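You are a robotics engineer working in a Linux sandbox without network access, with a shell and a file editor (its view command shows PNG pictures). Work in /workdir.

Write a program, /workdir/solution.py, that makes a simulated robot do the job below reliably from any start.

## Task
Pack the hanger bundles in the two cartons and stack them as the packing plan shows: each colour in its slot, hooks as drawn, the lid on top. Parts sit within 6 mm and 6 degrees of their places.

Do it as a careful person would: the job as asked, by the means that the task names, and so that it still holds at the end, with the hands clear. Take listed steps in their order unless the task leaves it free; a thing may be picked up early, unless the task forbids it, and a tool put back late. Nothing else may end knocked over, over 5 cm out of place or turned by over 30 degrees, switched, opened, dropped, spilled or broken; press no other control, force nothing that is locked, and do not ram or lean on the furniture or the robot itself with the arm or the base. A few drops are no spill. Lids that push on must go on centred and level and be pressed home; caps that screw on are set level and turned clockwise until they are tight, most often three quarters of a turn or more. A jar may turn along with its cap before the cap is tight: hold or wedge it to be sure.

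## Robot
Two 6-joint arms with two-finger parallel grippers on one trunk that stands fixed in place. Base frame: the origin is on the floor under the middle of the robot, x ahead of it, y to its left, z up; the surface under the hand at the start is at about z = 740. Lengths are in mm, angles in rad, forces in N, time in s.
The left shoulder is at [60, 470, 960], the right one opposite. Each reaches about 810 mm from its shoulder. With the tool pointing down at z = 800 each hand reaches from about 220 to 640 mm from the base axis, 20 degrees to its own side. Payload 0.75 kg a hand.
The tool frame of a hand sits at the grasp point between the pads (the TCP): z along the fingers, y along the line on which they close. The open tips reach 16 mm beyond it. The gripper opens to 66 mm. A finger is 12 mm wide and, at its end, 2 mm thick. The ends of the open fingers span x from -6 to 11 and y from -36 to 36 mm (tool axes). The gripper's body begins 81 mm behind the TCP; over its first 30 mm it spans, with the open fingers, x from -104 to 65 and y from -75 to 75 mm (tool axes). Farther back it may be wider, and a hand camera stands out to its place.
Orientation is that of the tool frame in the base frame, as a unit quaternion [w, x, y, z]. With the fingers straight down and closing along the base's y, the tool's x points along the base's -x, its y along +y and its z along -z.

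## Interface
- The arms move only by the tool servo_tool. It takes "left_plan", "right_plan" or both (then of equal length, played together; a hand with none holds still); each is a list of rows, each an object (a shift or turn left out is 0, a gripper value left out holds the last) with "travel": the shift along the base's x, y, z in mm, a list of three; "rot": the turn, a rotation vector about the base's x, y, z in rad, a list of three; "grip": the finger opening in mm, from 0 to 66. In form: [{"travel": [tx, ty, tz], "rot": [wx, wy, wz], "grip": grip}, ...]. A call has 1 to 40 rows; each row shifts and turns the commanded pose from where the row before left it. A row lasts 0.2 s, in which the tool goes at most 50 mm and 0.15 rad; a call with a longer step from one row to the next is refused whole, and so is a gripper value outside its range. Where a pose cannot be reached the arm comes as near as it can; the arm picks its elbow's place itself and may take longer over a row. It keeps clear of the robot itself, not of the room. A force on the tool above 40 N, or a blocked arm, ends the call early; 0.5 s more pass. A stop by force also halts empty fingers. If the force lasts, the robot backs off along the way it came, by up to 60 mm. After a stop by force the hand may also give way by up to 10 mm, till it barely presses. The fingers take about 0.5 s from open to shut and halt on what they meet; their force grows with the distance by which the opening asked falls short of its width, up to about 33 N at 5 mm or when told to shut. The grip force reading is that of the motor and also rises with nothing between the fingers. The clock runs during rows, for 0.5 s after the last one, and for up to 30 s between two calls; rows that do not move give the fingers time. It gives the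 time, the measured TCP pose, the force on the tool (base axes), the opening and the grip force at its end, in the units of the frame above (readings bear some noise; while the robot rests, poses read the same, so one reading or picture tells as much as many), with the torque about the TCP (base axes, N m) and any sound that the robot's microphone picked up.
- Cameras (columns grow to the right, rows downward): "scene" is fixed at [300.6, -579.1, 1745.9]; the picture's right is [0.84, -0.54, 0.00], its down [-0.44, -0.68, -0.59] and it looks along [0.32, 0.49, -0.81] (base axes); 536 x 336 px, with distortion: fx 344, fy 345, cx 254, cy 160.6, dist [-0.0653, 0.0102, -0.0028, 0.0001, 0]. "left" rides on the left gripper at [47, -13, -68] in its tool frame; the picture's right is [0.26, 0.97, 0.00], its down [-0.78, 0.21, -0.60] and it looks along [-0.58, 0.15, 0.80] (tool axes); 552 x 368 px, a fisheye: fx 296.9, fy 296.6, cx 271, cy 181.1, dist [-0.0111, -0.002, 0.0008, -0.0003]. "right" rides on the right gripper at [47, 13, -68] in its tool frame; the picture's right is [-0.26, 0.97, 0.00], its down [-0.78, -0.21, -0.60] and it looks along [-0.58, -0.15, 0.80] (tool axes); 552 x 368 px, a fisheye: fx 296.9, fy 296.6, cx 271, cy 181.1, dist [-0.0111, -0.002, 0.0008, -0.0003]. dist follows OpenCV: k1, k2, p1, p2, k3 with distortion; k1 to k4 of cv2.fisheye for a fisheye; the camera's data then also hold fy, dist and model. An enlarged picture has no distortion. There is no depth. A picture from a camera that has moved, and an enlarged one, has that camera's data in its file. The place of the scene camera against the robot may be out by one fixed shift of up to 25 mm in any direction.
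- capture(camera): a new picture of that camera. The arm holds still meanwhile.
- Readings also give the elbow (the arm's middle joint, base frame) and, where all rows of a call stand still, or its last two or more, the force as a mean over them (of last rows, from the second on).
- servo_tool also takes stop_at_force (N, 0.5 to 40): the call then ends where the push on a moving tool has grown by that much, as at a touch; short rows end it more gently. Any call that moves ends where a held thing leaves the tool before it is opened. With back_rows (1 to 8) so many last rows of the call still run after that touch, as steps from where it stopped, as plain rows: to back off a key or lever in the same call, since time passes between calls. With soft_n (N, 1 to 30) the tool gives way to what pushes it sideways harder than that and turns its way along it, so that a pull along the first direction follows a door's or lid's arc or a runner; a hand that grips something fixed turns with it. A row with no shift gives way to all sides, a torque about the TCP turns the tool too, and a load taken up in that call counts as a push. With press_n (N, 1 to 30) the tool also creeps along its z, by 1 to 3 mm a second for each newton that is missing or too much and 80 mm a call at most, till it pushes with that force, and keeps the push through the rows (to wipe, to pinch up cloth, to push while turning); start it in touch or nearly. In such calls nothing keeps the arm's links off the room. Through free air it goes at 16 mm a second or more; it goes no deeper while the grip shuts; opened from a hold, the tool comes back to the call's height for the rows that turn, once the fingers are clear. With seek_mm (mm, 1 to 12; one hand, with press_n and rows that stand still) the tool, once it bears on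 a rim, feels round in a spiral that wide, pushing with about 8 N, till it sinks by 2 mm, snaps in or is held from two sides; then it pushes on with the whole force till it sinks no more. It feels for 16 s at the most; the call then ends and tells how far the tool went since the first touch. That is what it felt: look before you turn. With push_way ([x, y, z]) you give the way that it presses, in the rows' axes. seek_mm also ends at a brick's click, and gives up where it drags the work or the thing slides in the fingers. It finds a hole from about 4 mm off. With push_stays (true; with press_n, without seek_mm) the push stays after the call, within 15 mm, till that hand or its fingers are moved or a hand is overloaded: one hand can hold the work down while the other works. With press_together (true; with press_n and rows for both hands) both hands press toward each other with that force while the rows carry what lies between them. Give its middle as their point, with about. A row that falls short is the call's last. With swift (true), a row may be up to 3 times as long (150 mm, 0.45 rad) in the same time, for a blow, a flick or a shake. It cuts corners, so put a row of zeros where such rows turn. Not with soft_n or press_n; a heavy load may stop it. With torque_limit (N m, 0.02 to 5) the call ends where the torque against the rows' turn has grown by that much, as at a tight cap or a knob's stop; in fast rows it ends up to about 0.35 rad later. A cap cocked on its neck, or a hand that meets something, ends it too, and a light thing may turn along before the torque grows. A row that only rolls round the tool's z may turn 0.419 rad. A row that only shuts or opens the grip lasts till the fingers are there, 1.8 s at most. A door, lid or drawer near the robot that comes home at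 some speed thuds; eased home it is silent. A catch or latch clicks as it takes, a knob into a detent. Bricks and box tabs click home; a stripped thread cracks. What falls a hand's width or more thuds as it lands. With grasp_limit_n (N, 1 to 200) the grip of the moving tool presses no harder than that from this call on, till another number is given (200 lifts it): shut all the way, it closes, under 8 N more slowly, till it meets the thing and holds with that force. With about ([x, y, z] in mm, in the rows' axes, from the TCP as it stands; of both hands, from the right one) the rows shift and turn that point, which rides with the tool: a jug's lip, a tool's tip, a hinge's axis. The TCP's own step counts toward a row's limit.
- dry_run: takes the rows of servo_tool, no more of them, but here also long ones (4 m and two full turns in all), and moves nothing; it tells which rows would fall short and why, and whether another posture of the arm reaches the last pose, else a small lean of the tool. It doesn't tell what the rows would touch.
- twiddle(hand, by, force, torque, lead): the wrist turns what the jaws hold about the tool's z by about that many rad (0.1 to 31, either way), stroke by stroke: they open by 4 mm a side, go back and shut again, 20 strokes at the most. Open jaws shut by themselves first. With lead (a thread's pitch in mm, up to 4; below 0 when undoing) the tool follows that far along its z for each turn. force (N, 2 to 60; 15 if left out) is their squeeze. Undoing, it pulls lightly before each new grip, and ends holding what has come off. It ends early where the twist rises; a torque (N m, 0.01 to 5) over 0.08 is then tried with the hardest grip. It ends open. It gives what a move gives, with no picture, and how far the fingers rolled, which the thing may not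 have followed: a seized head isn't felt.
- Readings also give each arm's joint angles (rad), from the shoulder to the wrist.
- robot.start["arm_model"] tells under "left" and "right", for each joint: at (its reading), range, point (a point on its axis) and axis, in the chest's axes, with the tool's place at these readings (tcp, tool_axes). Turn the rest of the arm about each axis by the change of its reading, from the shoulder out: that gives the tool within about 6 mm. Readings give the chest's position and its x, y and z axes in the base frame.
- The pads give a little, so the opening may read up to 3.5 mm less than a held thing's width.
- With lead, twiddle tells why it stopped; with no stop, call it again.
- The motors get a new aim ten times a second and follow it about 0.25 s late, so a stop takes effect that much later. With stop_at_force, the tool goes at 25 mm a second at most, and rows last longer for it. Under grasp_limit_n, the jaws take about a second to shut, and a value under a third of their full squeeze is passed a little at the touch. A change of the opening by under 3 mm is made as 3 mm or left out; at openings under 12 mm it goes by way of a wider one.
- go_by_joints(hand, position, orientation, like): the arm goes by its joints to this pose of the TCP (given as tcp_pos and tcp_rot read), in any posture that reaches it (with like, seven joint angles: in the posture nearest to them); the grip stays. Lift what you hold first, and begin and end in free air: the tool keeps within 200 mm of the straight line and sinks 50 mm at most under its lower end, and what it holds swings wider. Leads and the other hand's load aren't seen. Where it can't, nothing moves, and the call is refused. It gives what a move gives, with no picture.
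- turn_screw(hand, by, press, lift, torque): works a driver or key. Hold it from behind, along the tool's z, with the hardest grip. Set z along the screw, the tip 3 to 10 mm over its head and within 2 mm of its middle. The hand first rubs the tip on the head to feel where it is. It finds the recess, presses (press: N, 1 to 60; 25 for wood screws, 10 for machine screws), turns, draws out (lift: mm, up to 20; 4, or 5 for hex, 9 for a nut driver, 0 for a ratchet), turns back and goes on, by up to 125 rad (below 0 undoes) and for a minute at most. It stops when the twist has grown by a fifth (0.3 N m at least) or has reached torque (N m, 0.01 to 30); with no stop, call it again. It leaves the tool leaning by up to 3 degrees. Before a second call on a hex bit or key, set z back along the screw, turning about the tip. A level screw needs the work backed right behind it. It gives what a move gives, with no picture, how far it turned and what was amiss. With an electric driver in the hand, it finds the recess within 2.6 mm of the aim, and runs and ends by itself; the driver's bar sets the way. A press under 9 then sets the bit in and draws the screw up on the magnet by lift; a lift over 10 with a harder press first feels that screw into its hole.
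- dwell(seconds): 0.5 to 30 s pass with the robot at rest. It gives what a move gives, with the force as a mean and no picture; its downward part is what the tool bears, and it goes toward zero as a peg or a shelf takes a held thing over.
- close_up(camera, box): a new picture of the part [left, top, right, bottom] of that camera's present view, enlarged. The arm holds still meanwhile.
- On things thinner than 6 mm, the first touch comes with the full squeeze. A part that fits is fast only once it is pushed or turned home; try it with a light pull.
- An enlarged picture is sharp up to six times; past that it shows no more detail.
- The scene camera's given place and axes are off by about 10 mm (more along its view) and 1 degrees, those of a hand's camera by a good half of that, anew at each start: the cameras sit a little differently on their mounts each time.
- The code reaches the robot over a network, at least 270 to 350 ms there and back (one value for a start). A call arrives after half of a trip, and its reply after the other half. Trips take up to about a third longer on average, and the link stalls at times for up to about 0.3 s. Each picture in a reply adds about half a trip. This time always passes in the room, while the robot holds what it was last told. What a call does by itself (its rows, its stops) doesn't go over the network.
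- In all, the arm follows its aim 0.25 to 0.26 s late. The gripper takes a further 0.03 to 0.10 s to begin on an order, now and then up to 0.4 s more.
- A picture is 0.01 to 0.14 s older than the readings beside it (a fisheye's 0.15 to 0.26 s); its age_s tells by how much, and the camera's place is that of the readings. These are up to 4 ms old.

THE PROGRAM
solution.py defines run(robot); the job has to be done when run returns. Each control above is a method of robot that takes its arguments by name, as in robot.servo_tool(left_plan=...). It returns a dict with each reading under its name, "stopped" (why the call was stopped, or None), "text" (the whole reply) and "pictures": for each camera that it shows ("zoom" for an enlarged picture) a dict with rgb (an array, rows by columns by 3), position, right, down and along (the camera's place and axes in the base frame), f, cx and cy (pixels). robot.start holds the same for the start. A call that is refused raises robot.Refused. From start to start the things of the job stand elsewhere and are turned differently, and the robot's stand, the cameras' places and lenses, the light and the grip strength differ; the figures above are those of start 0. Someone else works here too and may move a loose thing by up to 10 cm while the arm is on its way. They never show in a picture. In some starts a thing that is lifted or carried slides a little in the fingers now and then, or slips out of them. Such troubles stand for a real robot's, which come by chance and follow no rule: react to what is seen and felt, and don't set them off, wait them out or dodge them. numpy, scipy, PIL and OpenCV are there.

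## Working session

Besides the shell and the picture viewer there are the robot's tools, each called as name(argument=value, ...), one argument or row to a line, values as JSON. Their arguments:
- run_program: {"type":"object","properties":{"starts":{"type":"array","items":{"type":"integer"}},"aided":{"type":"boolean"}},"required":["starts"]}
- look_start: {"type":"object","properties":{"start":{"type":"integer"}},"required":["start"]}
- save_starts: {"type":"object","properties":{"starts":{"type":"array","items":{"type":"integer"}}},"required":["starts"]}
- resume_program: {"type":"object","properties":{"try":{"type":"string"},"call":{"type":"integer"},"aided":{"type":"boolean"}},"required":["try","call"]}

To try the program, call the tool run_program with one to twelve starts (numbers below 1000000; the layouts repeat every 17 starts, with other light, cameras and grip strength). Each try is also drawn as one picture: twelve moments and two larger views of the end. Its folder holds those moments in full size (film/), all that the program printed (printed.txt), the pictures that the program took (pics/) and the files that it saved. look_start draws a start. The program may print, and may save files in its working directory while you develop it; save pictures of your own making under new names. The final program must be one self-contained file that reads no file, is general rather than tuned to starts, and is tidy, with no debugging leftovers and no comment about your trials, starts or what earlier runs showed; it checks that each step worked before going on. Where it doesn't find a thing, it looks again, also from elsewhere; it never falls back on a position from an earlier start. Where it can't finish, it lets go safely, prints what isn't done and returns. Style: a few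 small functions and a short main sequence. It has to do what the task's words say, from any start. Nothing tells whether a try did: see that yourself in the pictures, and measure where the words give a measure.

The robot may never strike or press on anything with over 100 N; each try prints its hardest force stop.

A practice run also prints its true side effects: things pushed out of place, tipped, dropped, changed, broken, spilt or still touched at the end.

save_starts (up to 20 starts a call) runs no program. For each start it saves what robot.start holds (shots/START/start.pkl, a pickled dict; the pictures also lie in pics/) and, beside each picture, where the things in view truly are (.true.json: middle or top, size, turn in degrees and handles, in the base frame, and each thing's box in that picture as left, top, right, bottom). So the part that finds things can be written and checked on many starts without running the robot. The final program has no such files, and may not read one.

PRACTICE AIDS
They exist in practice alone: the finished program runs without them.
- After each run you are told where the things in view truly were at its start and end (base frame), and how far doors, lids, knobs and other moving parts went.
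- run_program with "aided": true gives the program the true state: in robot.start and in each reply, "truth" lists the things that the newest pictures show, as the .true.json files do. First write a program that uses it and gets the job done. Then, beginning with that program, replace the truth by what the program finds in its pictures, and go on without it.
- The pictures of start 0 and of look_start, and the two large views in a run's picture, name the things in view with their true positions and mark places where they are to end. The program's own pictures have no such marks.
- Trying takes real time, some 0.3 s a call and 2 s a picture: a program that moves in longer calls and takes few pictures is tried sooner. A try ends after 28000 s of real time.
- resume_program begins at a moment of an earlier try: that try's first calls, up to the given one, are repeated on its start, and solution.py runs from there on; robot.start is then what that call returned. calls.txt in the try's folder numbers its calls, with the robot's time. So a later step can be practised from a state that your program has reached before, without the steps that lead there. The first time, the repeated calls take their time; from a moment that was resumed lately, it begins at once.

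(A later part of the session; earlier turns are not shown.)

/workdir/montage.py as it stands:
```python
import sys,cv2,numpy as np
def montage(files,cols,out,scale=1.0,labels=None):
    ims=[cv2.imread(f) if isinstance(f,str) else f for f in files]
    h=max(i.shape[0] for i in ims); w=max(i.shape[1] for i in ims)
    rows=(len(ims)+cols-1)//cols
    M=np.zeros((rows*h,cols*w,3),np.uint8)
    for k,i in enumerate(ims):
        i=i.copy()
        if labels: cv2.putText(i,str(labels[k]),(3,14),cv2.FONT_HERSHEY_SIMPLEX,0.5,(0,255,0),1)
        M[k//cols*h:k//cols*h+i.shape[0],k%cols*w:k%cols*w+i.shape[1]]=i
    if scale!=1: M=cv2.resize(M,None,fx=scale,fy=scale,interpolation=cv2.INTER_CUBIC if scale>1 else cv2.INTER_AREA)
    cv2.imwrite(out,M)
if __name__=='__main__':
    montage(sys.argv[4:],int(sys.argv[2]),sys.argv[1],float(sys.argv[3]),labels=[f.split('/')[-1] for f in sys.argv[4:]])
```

```bash
cd /workdir; cat > dev.py <<'E'
import numpy as np, pickle, time, json
from scipy.spatial.transform import Rotation as Rot
np.set_printoptions(precision=2,suppress=True,linewidth=170)
def q2R(q): return Rot.from_quat([q[1],q[2],q[3],q[0]]).as_matrix()
def rz(a): c,s=np.cos(a),np.sin(a); return np.array([[c,-s,0],[s,c,0],[0,0,1.]])
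def ry(a): c,s=np.cos(a),np.sin(a); return np.array([[c,0,s],[0,1.,0],[-s,0,c]])
def rx(a): c,s=np.cos(a),np.sin(a); return np.array([[1.,0,0],[0,c,-s],[0,s,c]])
def rv(R): return Rot.from_matrix(R).as_rotvec()
def Rv(w): return Rot.from_rotvec(w).as_matrix()
D=np.radians
def down(yaw,tilt=0,roll=0): return rz(D(yaw))@ry(-D(tilt))@rx(D(roll))@np.diag([-1.,1,-1])
SG={'right':1,'left':-1}
def shoulder(h): return np.array([60,-470*SG[h],960.])
def fk(h,q):
    s=SG[h]; R=rz(s*q[0])@ry(q[1]); p=shoulder(h)+R@[59.55,0,300]
    R=R@ry(q[2]); p=p+R[:,2]*300
    R=R@rz(s*q[3])@ry(q[4])@rz(s*q[5]); return p+R[:,2]*199.75,R
def ik(h,p,R):
    s=SG[h]; w=np.asarray(p)-R[:,2]*199.75-shoulder(h)
    a=np.arctan2(w[1],w[0]); r=np.hypot(w[0],w[1]); L1=np.hypot(59.55,300); b=np.arctan2(59.55,300)
    d=np.linalg.norm(w); c=(d*d-L1*L1-300**2)/(2*L1*300)
    if abs(c)>1: return None
    e=np.arccos(c); q1=np.arctan2(r,w[2])-np.arctan2(300*np.sin(e),L1+300*c)-b; q2=e+b
    M=(rz(a)@ry(q1+q2)).T@R
    return np.array([s*a,q1,q2,s*np.arctan2(M[1,2],M[0,2]),np.arccos(np.clip(M[2,2],-1,1)),s*np.arctan2(M[2,1],-M[2,0])])
def jq(r,h): return np.delete(np.array(r[h+'_joint angles']),2)
class Arm:
    def __init__(s,robot,h,log):
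        s.r=robot;s.h=h;s.p=np.array(robot.start[h+'_tcp_pos']);s.R=q2R(robot.start[h+'_tcp_rot']);s.log=log;s.last=robot.start
    def go(s,p,R=None,grip=None,v=40,wait=0,**kw):
        R=s.R if R is None else R
        d=np.array(p)-s.p; w=rv(R@s.R.T)
        n=max(1,int(np.ceil(max(np.linalg.norm(d)/v,np.linalg.norm(w)/0.14))))
        rows=[{'travel':list(d/n),'rot':list(w/n)} for _ in range(n)]+[{} for _ in range(wait)]
        if grip is not None: rows[0]['grip']=grip
        r=s.r.servo_tool(**{s.h+'_plan':rows},**kw)
        s.p=np.array(p,float);s.R=R;s.last=r
        s.log.append(dict(kind='go',h=s.h,p=s.p,R=R,r=r))
        return r
    def snap(s,cam=None,tag=''):
        r=s.r.capture(camera=cam or s.h); s.log.append(dict(kind='pic',h=s.h,cam=cam or s.h,r=r,last=s.last,tag=tag)); return r
    def zoom(s,box,cam=None,tag=''):
        r=s.r.close_up(camera=cam or s.h,box=[float(b) for b in box]); s.log.append(dict(kind='zoom',h=s.h,cam=cam or s.h,r=r,last=s.last,tag=tag)); return r
    def scene_zoom(s,P,size,tag=''):
        c=s.r.start['pictures']['scene']; u=project(c,np.array([P]))[0]; w=size*c['f']/np.linalg.norm(P-c['position'])/2
        H,W=c['rgb'].shape[:2]
        return s.zoom([max(0,u[0]-w),max(0,u[1]-w*.62),min(W,u[0]+w),min(H,u[1]+w*.62)],'scene',tag)
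def project(c,P):
    X=(np.asarray(P,float)-c['position'])@np.array([c['right'],c['down'],c['along']]).T
    m=c.get('model'); k=c.get('dist')
    if m=='fisheye':
        r=np.hypot(X[:,0],X[:,1])+1e-9; t=np.arctan2(r,X[:,2]); t2=t*t
        s=t*(1+t2*(k[0]+t2*(k[1]+t2*(k[2]+t2*k[3]))))/r; x,y=X[:,0]*s,X[:,1]*s
    else:
        x,y=X[:,0]/X[:,2],X[:,1]/X[:,2]
        if m=='radial':
            r2=x*x+y*y; g=1+r2*(k[0]+r2*(k[1]+r2*k[4]))
            x,y=x*g+2*k[2]*x*y+k[3]*(r2+2*x*x),y*g+k[2]*(r2+2*y*y)+2*k[3]*x*y
    return np.c_[c['f']*x+c['cx'],c.get('fy',c['f'])*y+c['cy']]
E
cat > solution.py <<'E'
import sys; sys.path.insert(0,'/workdir')
from dev import *
def run(robot):
    log=[]
    R=Arm(robot,'right',log);L=Arm(robot,'left',log)
    try:
        R.go([380,-200,1050],down(0),wait=2); R.snap()
        R.go([440,-200,1000],down(84),grip=30,wait=2); R.snap()
        R.go([438,-198,930],down(84),grip=30,wait=2); R.snap()
        R.go([438,-198,890],down(84),grip=26,wait=2); R.snap()
        R.go([438,-198,1000],down(84),grip=17,wait=2); R.snap()
        R.go([438,-260,1000],down(-60),grip=66,wait=2); R.snap()
        R.go([438,-140,1000],down(-96),wait=2); R.snap()
        R.go([600,-300,1050],down(20,30),wait=2); R.snap()
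        R.go([400,-300,1050],down(0,0),wait=2); R.snap()
        L.go([400,400,1050],down(0,0),wait=2); L.snap(); L.scene_zoom(L.p+[0,0,80],420)
        L.go([400,400,1050],down(-90,0),wait=2); L.snap(); L.scene_zoom(L.p+[0,0,80],420)
        L.go([400,400,1050],down(-90,0),grip=17,wait=4); L.snap(); L.scene_zoom(L.p+[0,0,40],220)
        L.go([400,400,1050],down(0,0),wait=2); L.snap(); L.scene_zoom(L.p+[0,0,40],220)
        L.go([450,140,1050],down(-14,0),grip=66,wait=2); L.snap()
        L.go([500,125,980],down(-14,0),wait=2); L.snap()
        L.go([540,115,930],down(-14,0),wait=2); L.snap()
        L.go([500,200,1000],down(-104,0),wait=2); L.snap()
        L.go([520,120,980],down(-104,-15),wait=2); L.snap()
        L.go([600,430,950],down(0,0),wait=2); L.snap()
    finally:
        pickle.dump(log,open('log.pkl','wb'))
E
```

```text
(no output)
```

run_program(
  starts=[6],
  aided=true,
)

```text
start 6: the program ran to its end; ended at 63 s after 42 calls; force stops 0; side effects: none; picture: runs/005_start6/film.png
truly, at the start (base frame, mm): yellow banded carton middle [537.0, 116.0, 816.0], turned -14.0 degrees; green banded carton middle [755.0, -236.0, 816.0], turned -59.0 degrees; carton lid middle [705.0, 433.0, 765.0], turned -91.0 degrees; gold hanger bundle middle [409.0, -195.0, 808.0], turned -96.0 degrees; gold hanger bundle middle [427.0, 415.0, 808.0], turned -97.0 degrees; white hanger bundle middle [495.0, -205.0, 808.0], turned -96.0 degrees; white hanger bundle middle [514.0, 404.0, 808.0], turned 83.0 degrees; pink hanger bundle middle [370.0, 422.0, 808.0], turned -97.0 degrees; blue hanger bundle middle [351.0, -189.0, 808.0], turned -96.0 degrees; blue hanger bundle middle [466.0, -202.0, 808.0], turned -96.0 degrees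; white hanger bundle middle [456.0, 411.0, 808.0], turned -97.0 degrees; pink hanger bundle middle [524.0, -208.0, 808.0], turned -96.0 degrees; pink hanger bundle middle [543.0, 400.0, 808.0], turned -97.0 degrees; gold hanger bundle middle [399.0, 418.0, 808.0], turned 83.0 degrees; gold hanger bundle middle [438.0, -198.0, 808.0], turned 84.0 degrees; blue hanger bundle middle [485.0, 408.0, 808.0], turned -97.0 degrees
truly, at the end (base frame, mm): yellow banded carton middle [537.0, 116.0, 816.0], turned -14.0 degrees; green banded carton middle [755.0, -236.0, 816.0], turned -59.0 degrees; carton lid middle [705.0, 433.0, 765.0], turned -91.0 degrees; gold hanger bundle middle [409.0, -195.0, 808.0], turned -96.0 degrees; gold hanger bundle middle [427.0, 415.0, 808.0], turned -97.0 degrees; white hanger bundle middle [495.0, -205.0, 808.0], turned -96.0 degrees; white hanger bundle middle [514.0, 404.0, 808.0], turned 83.0 degrees; pink hanger bundle middle [370.0, 422.0, 808.0], turned -97.0 degrees; blue hanger bundle middle [351.0, -189.0, 808.0], turned -96.0 degrees; blue hanger bundle middle [466.0, -202.0, 808.0], turned -96.0 degrees; white hanger bundle middle [456.0, 411.0, 808.0], turned -97.0 degrees; pink hanger bundle middle [524.0, -208.0, 808.0], turned -96.0 degrees; pink hanger bundle middle [543.0, 400.0, 808.0], turned -97.0 degrees; gold hanger bundle middle [399.0, 418.0, 808.0], turned 83.0 degrees; gold hanger bundle middle [438.0, -198.0, 808.0], turned 84.0 degrees; blue hanger bundle middle [485.0, 408.0, 808.0], turned -97.0 degrees
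```

```bash
cd /workdir; d=$(ls -d runs/* | tail -1); ls $d/pics/*.png | wc -l; python3 montage.py v/a.png 3 1 $(ls $d/pics/*right.png | tail -n +2); python3 montage.py v/b.png 2 1.5 $d/pics/*zoom.png;  python3 montage.py v/c.png 3 1 $(ls $d/pics/*left.png | tail -n +3)
python3 - <<E
from dev import *
log=pickle.load(open('$d/log.pkl','rb'))
prev={}
for l in log:
    if l['kind']=='go':
        h=l['h'];qc=ik(h,l['p'],l['R']);q=jq(l['r'],h)
        if qc is None: print('unreach'); continue
        print(h,np.degrees(q-prev.get(h,q)).round(0),np.degrees(q-qc).round(2),np.round(fk(h,q)[0]-l['r'][h+'_tcp_pos'],1),l['r']['stopped']); prev[h]=q
print([k for k in log[1]['r']]); print(log[0]['r']['truth'][:2] if 'truth' in log[0]['r'] else None)
E
```

```text
26
right [0. 0. 0. 0. 0. 0.] [ 0.12  1.38 -0.89  0.17  0.51  0.35] [-0.  -0.1  0.2] None
right [ -5.   9.  -7.   1.  -2. -89.] [-0.5   0.51 -2.2   1.2   3.09 -0.27] [ 0.2 -0.5 -0. ] None
right [  0.   2.  10.   0. -12.   0.] [-0.62  0.09 -2.31  1.2   3.27 -0.61] [-0.2 -0.2 -0.5] None
right [ 0.  2.  5.  0. -7. -1.] [-0.62 -0.43 -1.54  1.32  2.79 -1.24] [ 0.1 -0.5 -0.8] None
right [  0.  -2. -14.  -0.  18.   0.] [-0.62  2.61 -1.9   1.09  2.58 -1.01] [-0.2  0.3  0.5] None
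right [ -6.  -8.  11.  -2.  -5. 138.] [ 0.57  1.42 -1.05 -0.57  0.97 -0.07] [-0.3  0.6  0.1] None
right [ 12.  14. -25.  -1.  10.  48.] [ 0.3   0.39 -1.78 -1.2   1.87 -0.01] [0.4 0.3 0.3] None
right [ -25.   -8.   10.    4.  -31. -142.] [-0.32  1.23 -0.35  1.46  1.13 -0.92] [-0.   0.2 -0.1] None
right [  9. -18.  19.  -3.  27.  30.] [-0.84  1.42 -1.46  0.57  0.76 -1.07] [-0.2 -0.1 -0.1] None
left [0. 0. 0. 0. 0. 0.] [-0.23  0.6  -0.66  0.52  0.78 -0.35] [-0.5 -0.1 -0.1] None
left [ -0.   0.   0.   0.   1. -90.] [-0.52  0.6  -0.66  0.97  1.47 -0.24] [-0.  -0.2 -0.1] None
left [-0.  0. -0. -0.  0. -0.] [-0.63  0.6  -0.78  0.92  1.47 -0.64] [0.2 0.2 0.1] None
left [ 0.  0.  1. -0. -1. 90.] [-0.63  0.6  -0.2   0.69  0.38 -0.86] [-0.   0.1 -0.3] None
left [ 29.  36. -53.  -0.  16.  15.] [-0.42 -0.77  1.39  0.29 -0.82 -0.34] [-0.1 -0.2 -0.3] None
left [ -2.  14. -11.   0.  -2.  -2.] [-0.11 -1.77  3.81  0.29 -1.96  0.02] [-0.3 -0.  -0.4] None
unreach
left [ -6. -17.  24.   1.  -4. -96.] [ 0.55 -2.92  2.62  0.92  3.24  0.85] [-0.1  0.1 -0.3] None
unreach
left [-31.  -3.  12.  -1. -15.  72.] [ -3.32 -12.33  17.08   0.4   -7.37  -4.06] [-0.2 -0.6  0.3] None
['stopped', 'text', 'taken', 'truth', 'pictures']
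[{'name': 'yellow banded carton', 'centre': [537.0, 116.0, 816.0], 'size': [278.0, 184.0, 152.0], 'yaw': -14.0, 'tilt': 0, 'foot_top_z': [740.0, 892.0]}, {'name': 'green banded carton', 'centre': [755.0, -236.0, 816.0], 'size': [278.0, 184.0, 152.0], 'yaw': -59.0, 'tilt': 0, 'foot_top_z': [740.0, 892.0]}]
```

View /workdir/v/a.png

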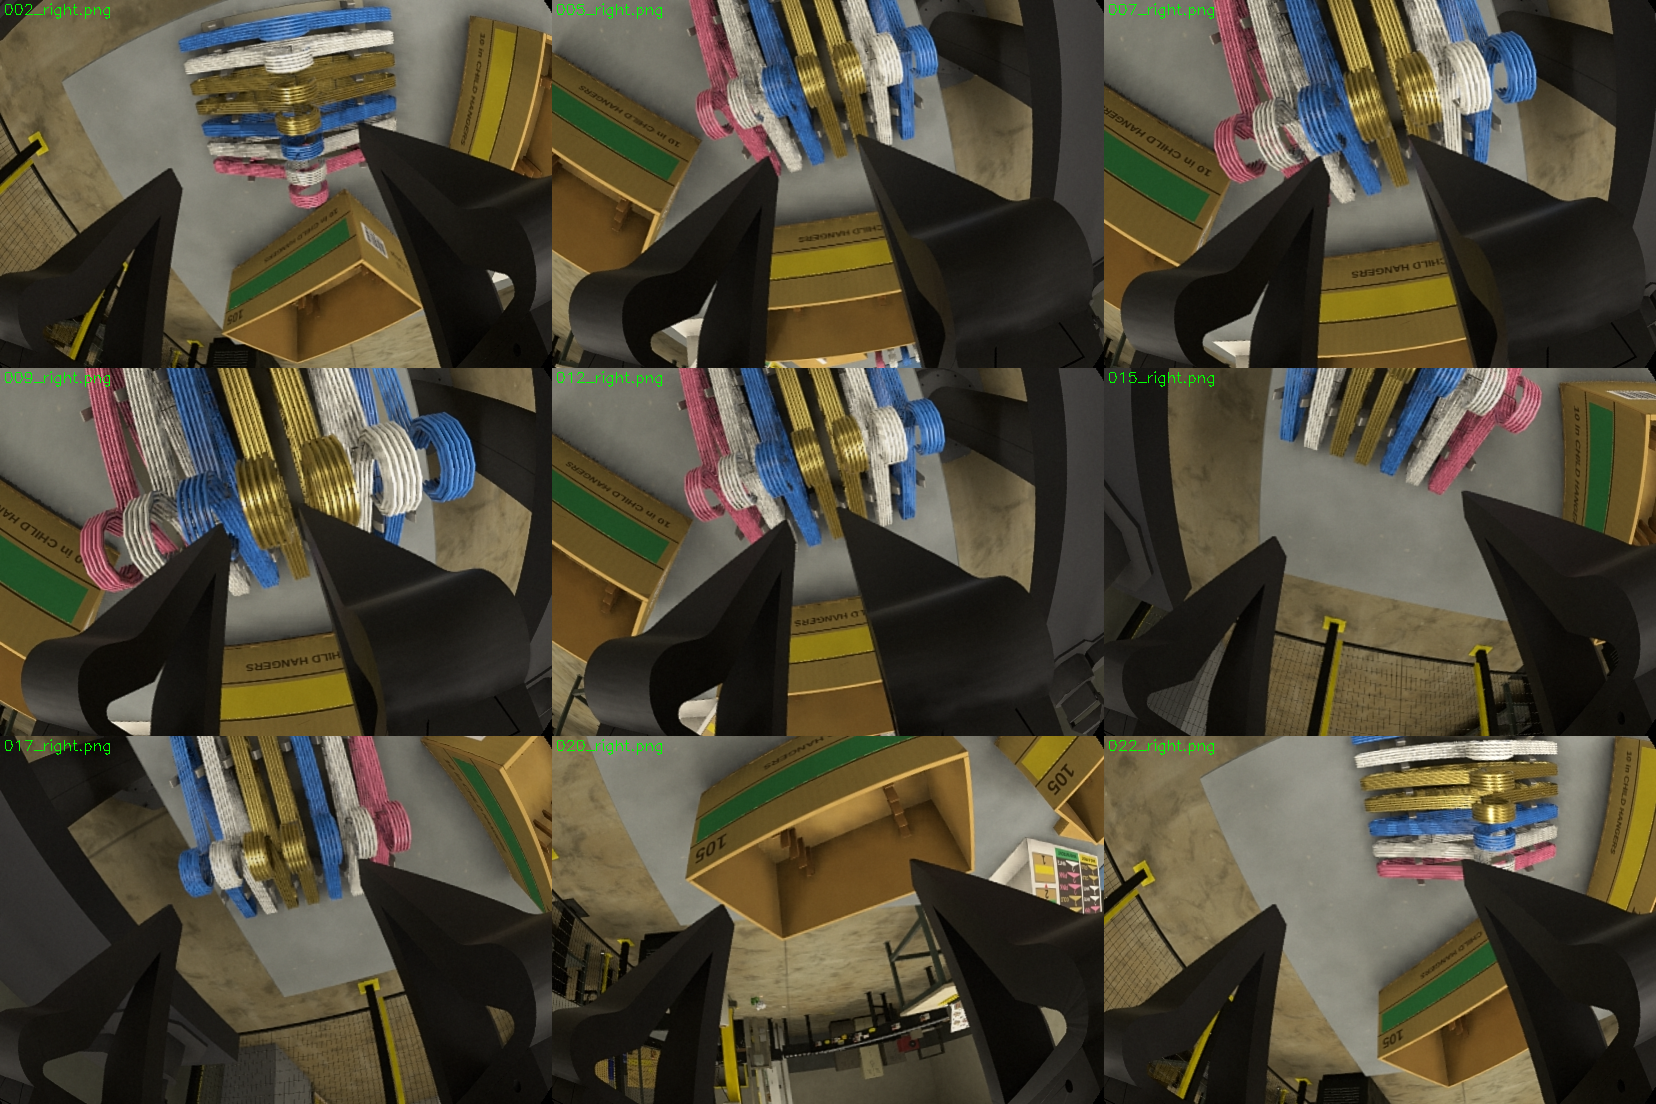

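View /workdir/v/b.png

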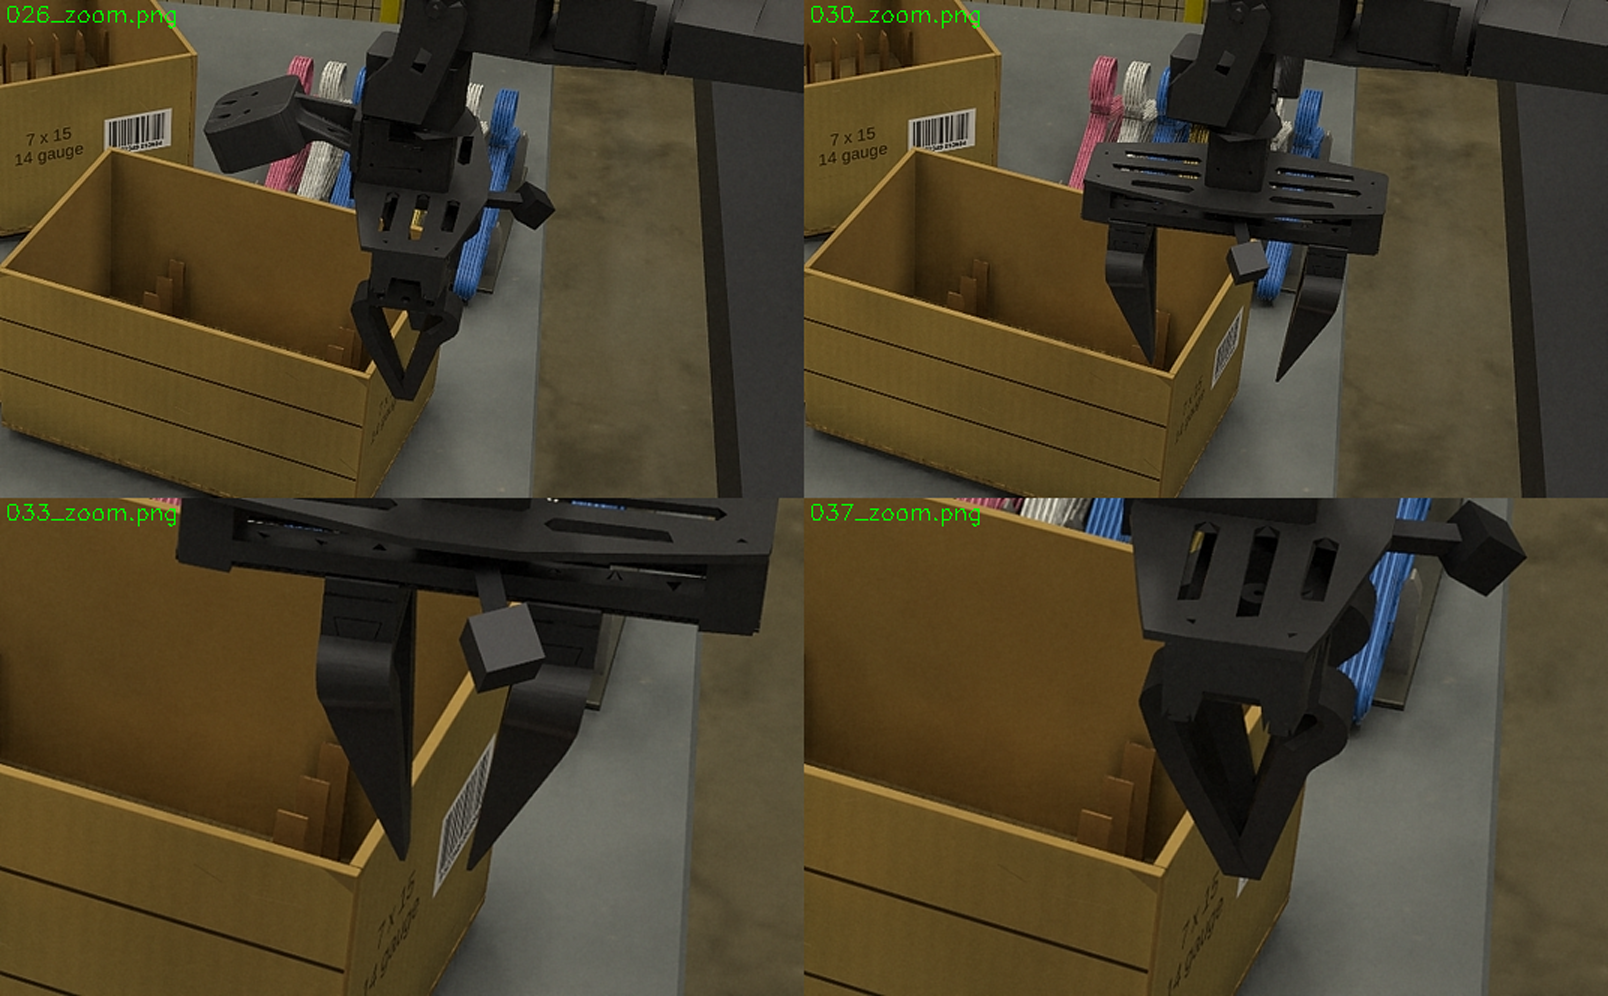

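View /workdir/v/c.png

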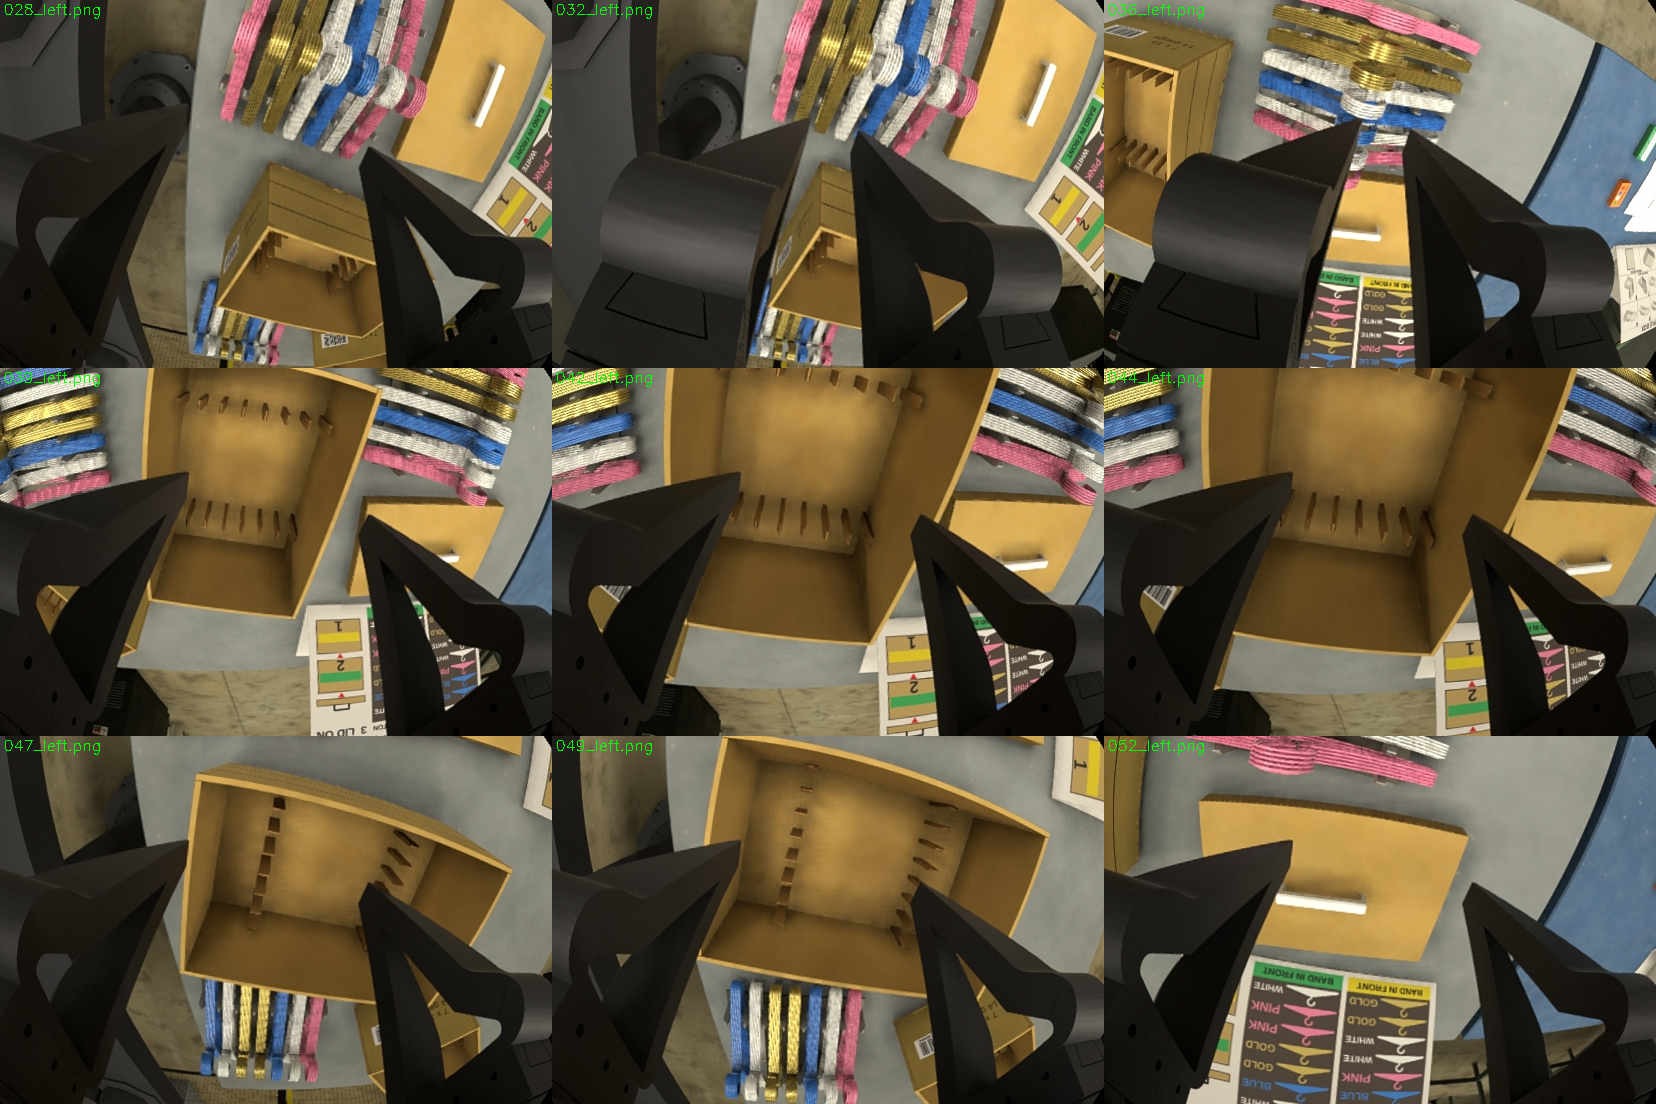

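```bash
cd /workdir
cat > solution.py <<'E'
import sys; sys.path.insert(0,'/workdir')
from dev import *
def run(robot):
    log=[]
    R=Arm(robot,'right',log)
    try:
        R.go(R.p)
        p=np.array([420,-300,1000.]); R.go(p,down(0)); 
        for i in range(3): R.go(p)
        R.go(p,wait=10)
        for d in ([0,0,2],[0,0,-2],[2,0,0],[-2,0,0],[0,2,0],[0,-2,0]):
            for i in range(10): p=p+d; R.go(p)
        for v in (40,10):
          for d in ([0,0,-80],[0,0,80],[80,0,0],[-80,0,0],[0,80,0],[0,-80,0]):
            p=p+d; R.go(p,v=v); R.go(p,wait=4)
        for a in (90,0,-90,0): R.go(p,down(a)); R.go(p)
        for a in (1,2,3,4,5,4,3,2,1,0): R.go(p,down(a))
        for a in (1,2,3,4,5,4,3,2,1,0): R.go(p,down(0,a))
        for a in (1,2,3,4,5,4,3,2,1,0): R.go(p,down(0,0,a))
    finally:
        pickle.dump(log,open('log.pkl','wb'))
E
```

```text
(no output)
```

run_program(
  starts=[6],
)

```text
start 6: the program ran to its end; ended at 167 s after 128 calls; force stops 0; side effects: none; picture: runs/006_start6/film.png
truly, at the start (base frame, mm): yellow banded carton middle [537.0, 116.0, 816.0], turned -14.0 degrees; green banded carton middle [755.0, -236.0, 816.0], turned -59.0 degrees; carton lid middle [705.0, 433.0, 765.0], turned -91.0 degrees; gold hanger bundle middle [409.0, -195.0, 808.0], turned -96.0 degrees; gold hanger bundle middle [427.0, 415.0, 808.0], turned -97.0 degrees; white hanger bundle middle [495.0, -205.0, 808.0], turned -96.0 degrees; white hanger bundle middle [514.0, 404.0, 808.0], turned 83.0 degrees; pink hanger bundle middle [370.0, 422.0, 808.0], turned -97.0 degrees; blue hanger bundle middle [351.0, -189.0, 808.0], turned -96.0 degrees; blue hanger bundle middle [466.0, -202.0, 808.0], turned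 -96.0 degrees; white hanger bundle middle [456.0, 411.0, 808.0], turned -97.0 degrees; pink hanger bundle middle [524.0, -208.0, 808.0], turned -96.0 degrees; pink hanger bundle middle [543.0, 400.0, 808.0], turned -97.0 degrees; gold hanger bundle middle [399.0, 418.0, 808.0], turned 83.0 degrees; gold hanger bundle middle [438.0, -198.0, 808.0], turned 84.0 degrees; blue hanger bundle middle [485.0, 408.0, 808.0], turned -97.0 degrees
truly, at the end (base frame, mm): yellow banded carton middle [537.0, 116.0, 816.0], turned -14.0 degrees; green banded carton middle [755.0, -236.0, 816.0], turned -59.0 degrees; carton lid middle [705.0, 433.0, 765.0], turned -91.0 degrees; gold hanger bundle middle [409.0, -195.0, 808.0], turned -96.0 degrees; gold hanger bundle middle [427.0, 415.0, 808.0], turned -97.0 degrees; white hanger bundle middle [495.0, -205.0, 808.0], turned -96.0 degrees; white hanger bundle middle [514.0, 404.0, 808.0], turned 83.0 degrees; pink hanger bundle middle [370.0, 422.0, 808.0], turned -97.0 degrees; blue hanger bundle middle [351.0, -189.0, 808.0], turned -96.0 degrees; blue hanger bundle middle [466.0, -202.0, 808.0], turned -96.0 degrees; white hanger bundle middle [456.0, 411.0, 808.0], turned -97.0 degrees; pink hanger bundle middle [524.0, -208.0, 808.0], turned -96.0 degrees; pink hanger bundle middle [543.0, 400.0, 808.0], turned -97.0 degrees; gold hanger bundle middle [399.0, 418.0, 808.0], turned 83.0 degrees; gold hanger bundle middle [438.0, -198.0, 808.0], turned 84.0 degrees; blue hanger bundle middle [485.0, 408.0, 808.0], turned -97.0 degrees
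```

```bash
cd /workdir; d=$(ls -d runs/* | tail -1); python3 - <<E
from dev import *
import matplotlib
E
python3 - <<E
from dev import *
log=pickle.load(open('$d/log.pkl','rb'))
W=1500;H=170
import cv2
im=np.full((H*9,W,3),255,np.uint8)
QC=np.degrees([ik(l['h'],l['p'],l['R']) for l in log]);Q=np.degrees([jq(l['r'],l['h']) for l in log])
PC=np.array([l['p'] for l in log]);P=np.array([l['r']['right_tcp_pos'] for l in log])
n=len(log);xs=np.linspace(40,W-10,n)
for j in range(9):
    e=(Q-QC)[:,j] if j<6 else (P-PC)[:,j-6]
    dc=np.diff(QC[:,j] if j<6 else PC[:,j-6],prepend=0)
    sc=25 if j<6 else 5
    y0=H*j+H//2
    for k in range(-3,4): cv2.line(im,(0,y0-25*k),(W,y0-25*k),(220,220,220) if k else (120,120,120))
    cv2.putText(im,'q%d 1deg'%j if j<6 else 'xyz'[j-6]+' 5mm',(0,H*j+20),0,.5,(0,0,0))
    for i in range(n):
        c=(0,0,255) if dc[i]>.01 else (255,0,0) if dc[i]<-.01 else (0,150,0)
        cv2.circle(im,(int(xs[i]),int(y0-sc*e[i])),4,c,-1)
cv2.imwrite('v/a.png',im)
E
```

```text
Traceback (most recent call last):
  File "<stdin>", line 2, in <module>
ModuleNotFoundError: No module named 'matplotlib'
```

View /workdir/v/a.png

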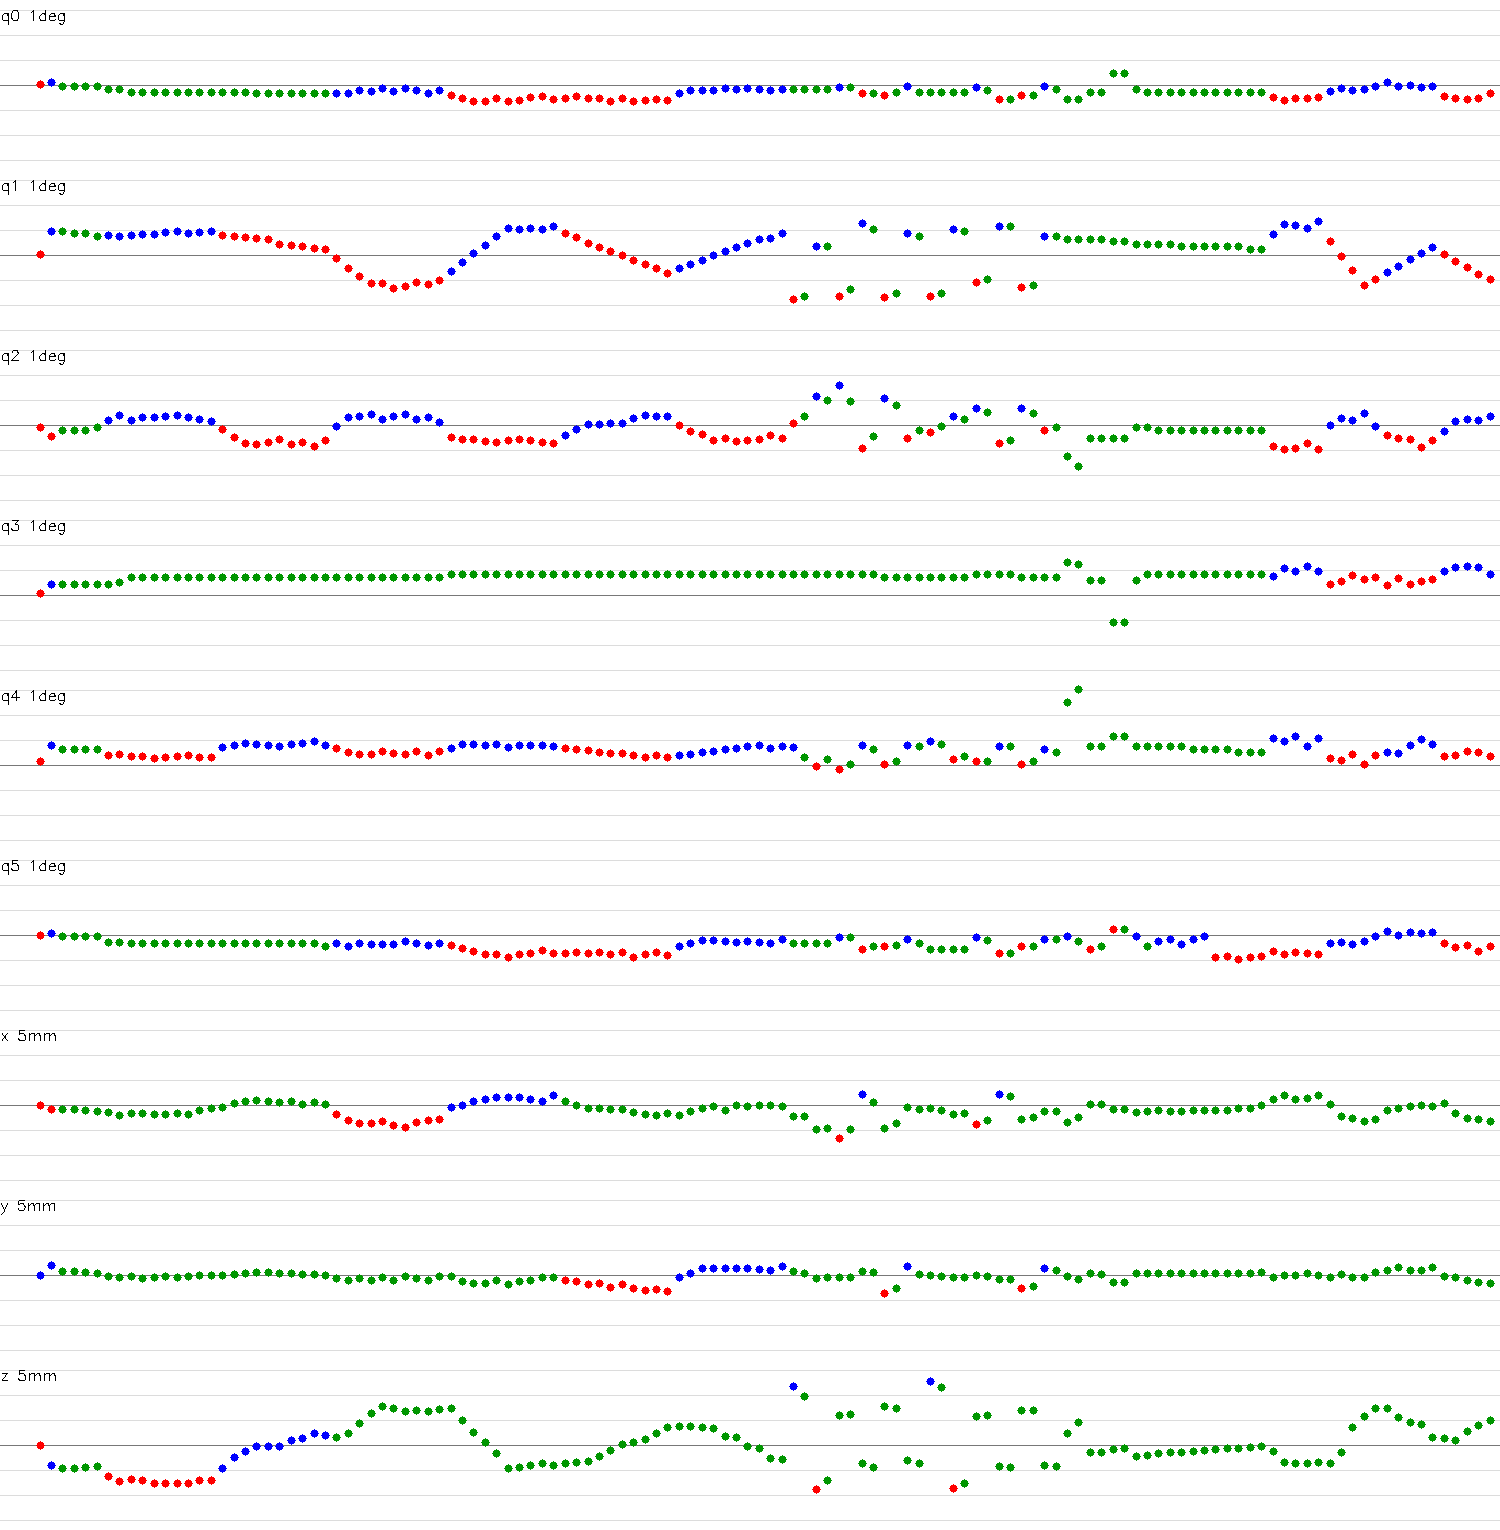

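```bash
cd /workdir
cat > ov.py <<'E'
from dev import *
import cv2
def box_edges(size):
    a,b,c=np.array(size)/2;E=[]
    for s in (-1,1):
        for t in (-1,1):
            E+=[[(-a,s*b,t*c),(a,s*b,t*c)],[(s*a,-b,t*c),(s*a,b,t*c)],[(s*a,t*b,-c),(s*a,t*b,c)]]
    return np.array(E)
def draw(im,c,E,col,k=1):
    for a,b in E:
        P=a+np.linspace(0,1,12)[:,None]*(b-a)
        if ((P-c['position'])@c['along']).min()<5: continue
        u=(project(c,P)+.5)*k-.5
        cv2.polylines(im,[np.round(u*16).astype(np.int32)],False,col,1,cv2.LINE_AA,4)
E
python3 - <<'E'
from ov import *
from montage import montage
log=pickle.load(open('runs/005_start6/log.pkl','rb'))
ims=[]
for l in log:
    if l['kind']=='pic':
        c=l['r']['pictures'][l['cam']]; im=cv2.cvtColor(c['rgb'],cv2.COLOR_RGB2BGR)
        for t in l['r']['truth']:
            if 'carton' in t['name']: draw(im,c,box_edges(t['size'])@rz(D(t['yaw'])).T+t['centre'],(255,0,255))
        ims.append(im)
montage([ims[i] for i in (0,7,8,10,13,16)],3,'v/a.png')
E
```

```text
(no output)
```

View /workdir/v/a.png

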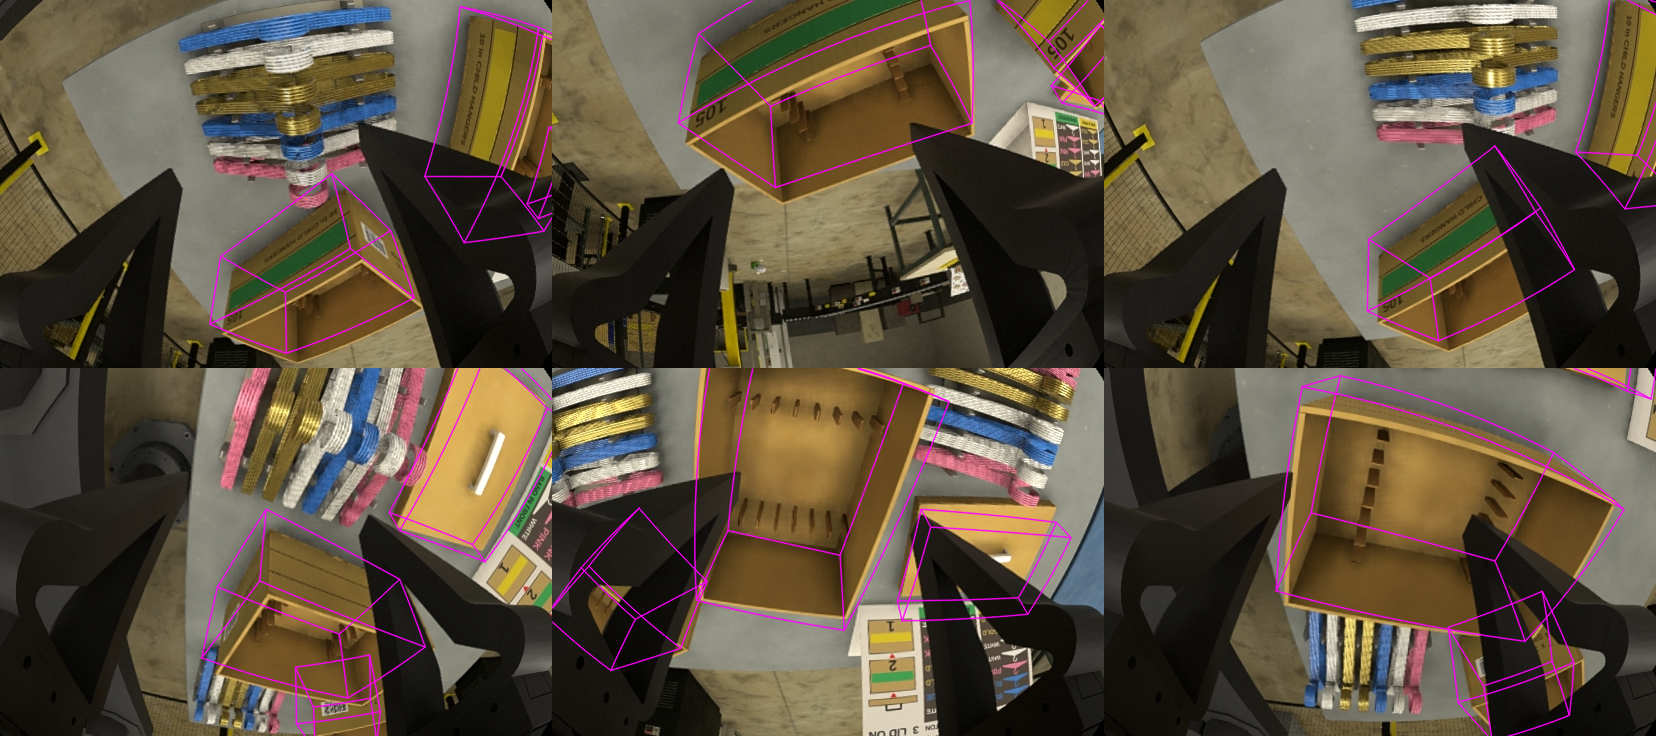

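```bash
cd /workdir; cat > solution.py <<'E'
import sys; sys.path.insert(0,'/workdir')
from dev import *
CAM={'left':(np.array([47,-13,-68.]),np.array([-.58,.15,.8])),'right':(np.array([47,13,-68.]),np.array([-.58,-.15,.8]))}
def ok(h,p,R):
    q=ik(h,p,R)
    return q is not None and .45<q[2]<2.3 and abs(q[3])<1.6 and .35<q[4]<2.1 and abs(q[5])<2.8
def path_ok(A,p,R):
    w=rv(R@A.R.T)
    qs=[]
    for t in np.linspace(0,1,15):
        pp,RR=A.p+t*(p-A.p),Rv(t*w)@A.R
        if t>0 and not ok(A.h,pp,RR): return False
        qs.append(ik(A.h,pp,RR))
    return np.abs(np.diff(qs,axis=0)).max()<.5
def run(robot):
    log=[]; rng=np.random.default_rng(1)
    R=Arm(robot,'right',log);L=Arm(robot,'left',log)
    T={t['name']:t for t in robot.start['truth']}
    Y=np.array(T['yellow banded carton']['centre'])
    try:
        R.go([330,-430,1080],down(0)); 
        for A in (L,R):
            h=A.h;n=0
            for it in range(200000):
                p=np.array([rng.uniform(280,620),-SG[h]*rng.uniform(-60,420),rng.uniform(990,1200)])
                Rr=Rv(np.r_[rng.normal(0,.4,2),0])@down(rng.uniform(-180,180))
                if not ok(h,p,Rr): continue
                if (p+Rr@[-105,0,-96])[2]<960: continue
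                X=Rr.T@(Y-p)-CAM[h][0]; X/=np.linalg.norm(X)
                if X@np.array([-.42,0,.907])<.96: continue
                if not path_ok(A,p,Rr): continue
                A.go(p,Rr,wait=2); A.snap(); n+=1
                if n%8==0: A.zoom([138,0,414,184])
                if n==36: break
            for t in range(50):
                if path_ok(A,np.array([330,-SG[h]*430,1080.]),down(0)): A.go([330,-SG[h]*430,1080],down(0)); break
                A.go(A.p,Rv(rv(down(0)@A.R.T)*.3)@A.R)
    finally:
        pickle.dump(log,open('log.pkl','wb'))
E
```

```text
(no output)
```

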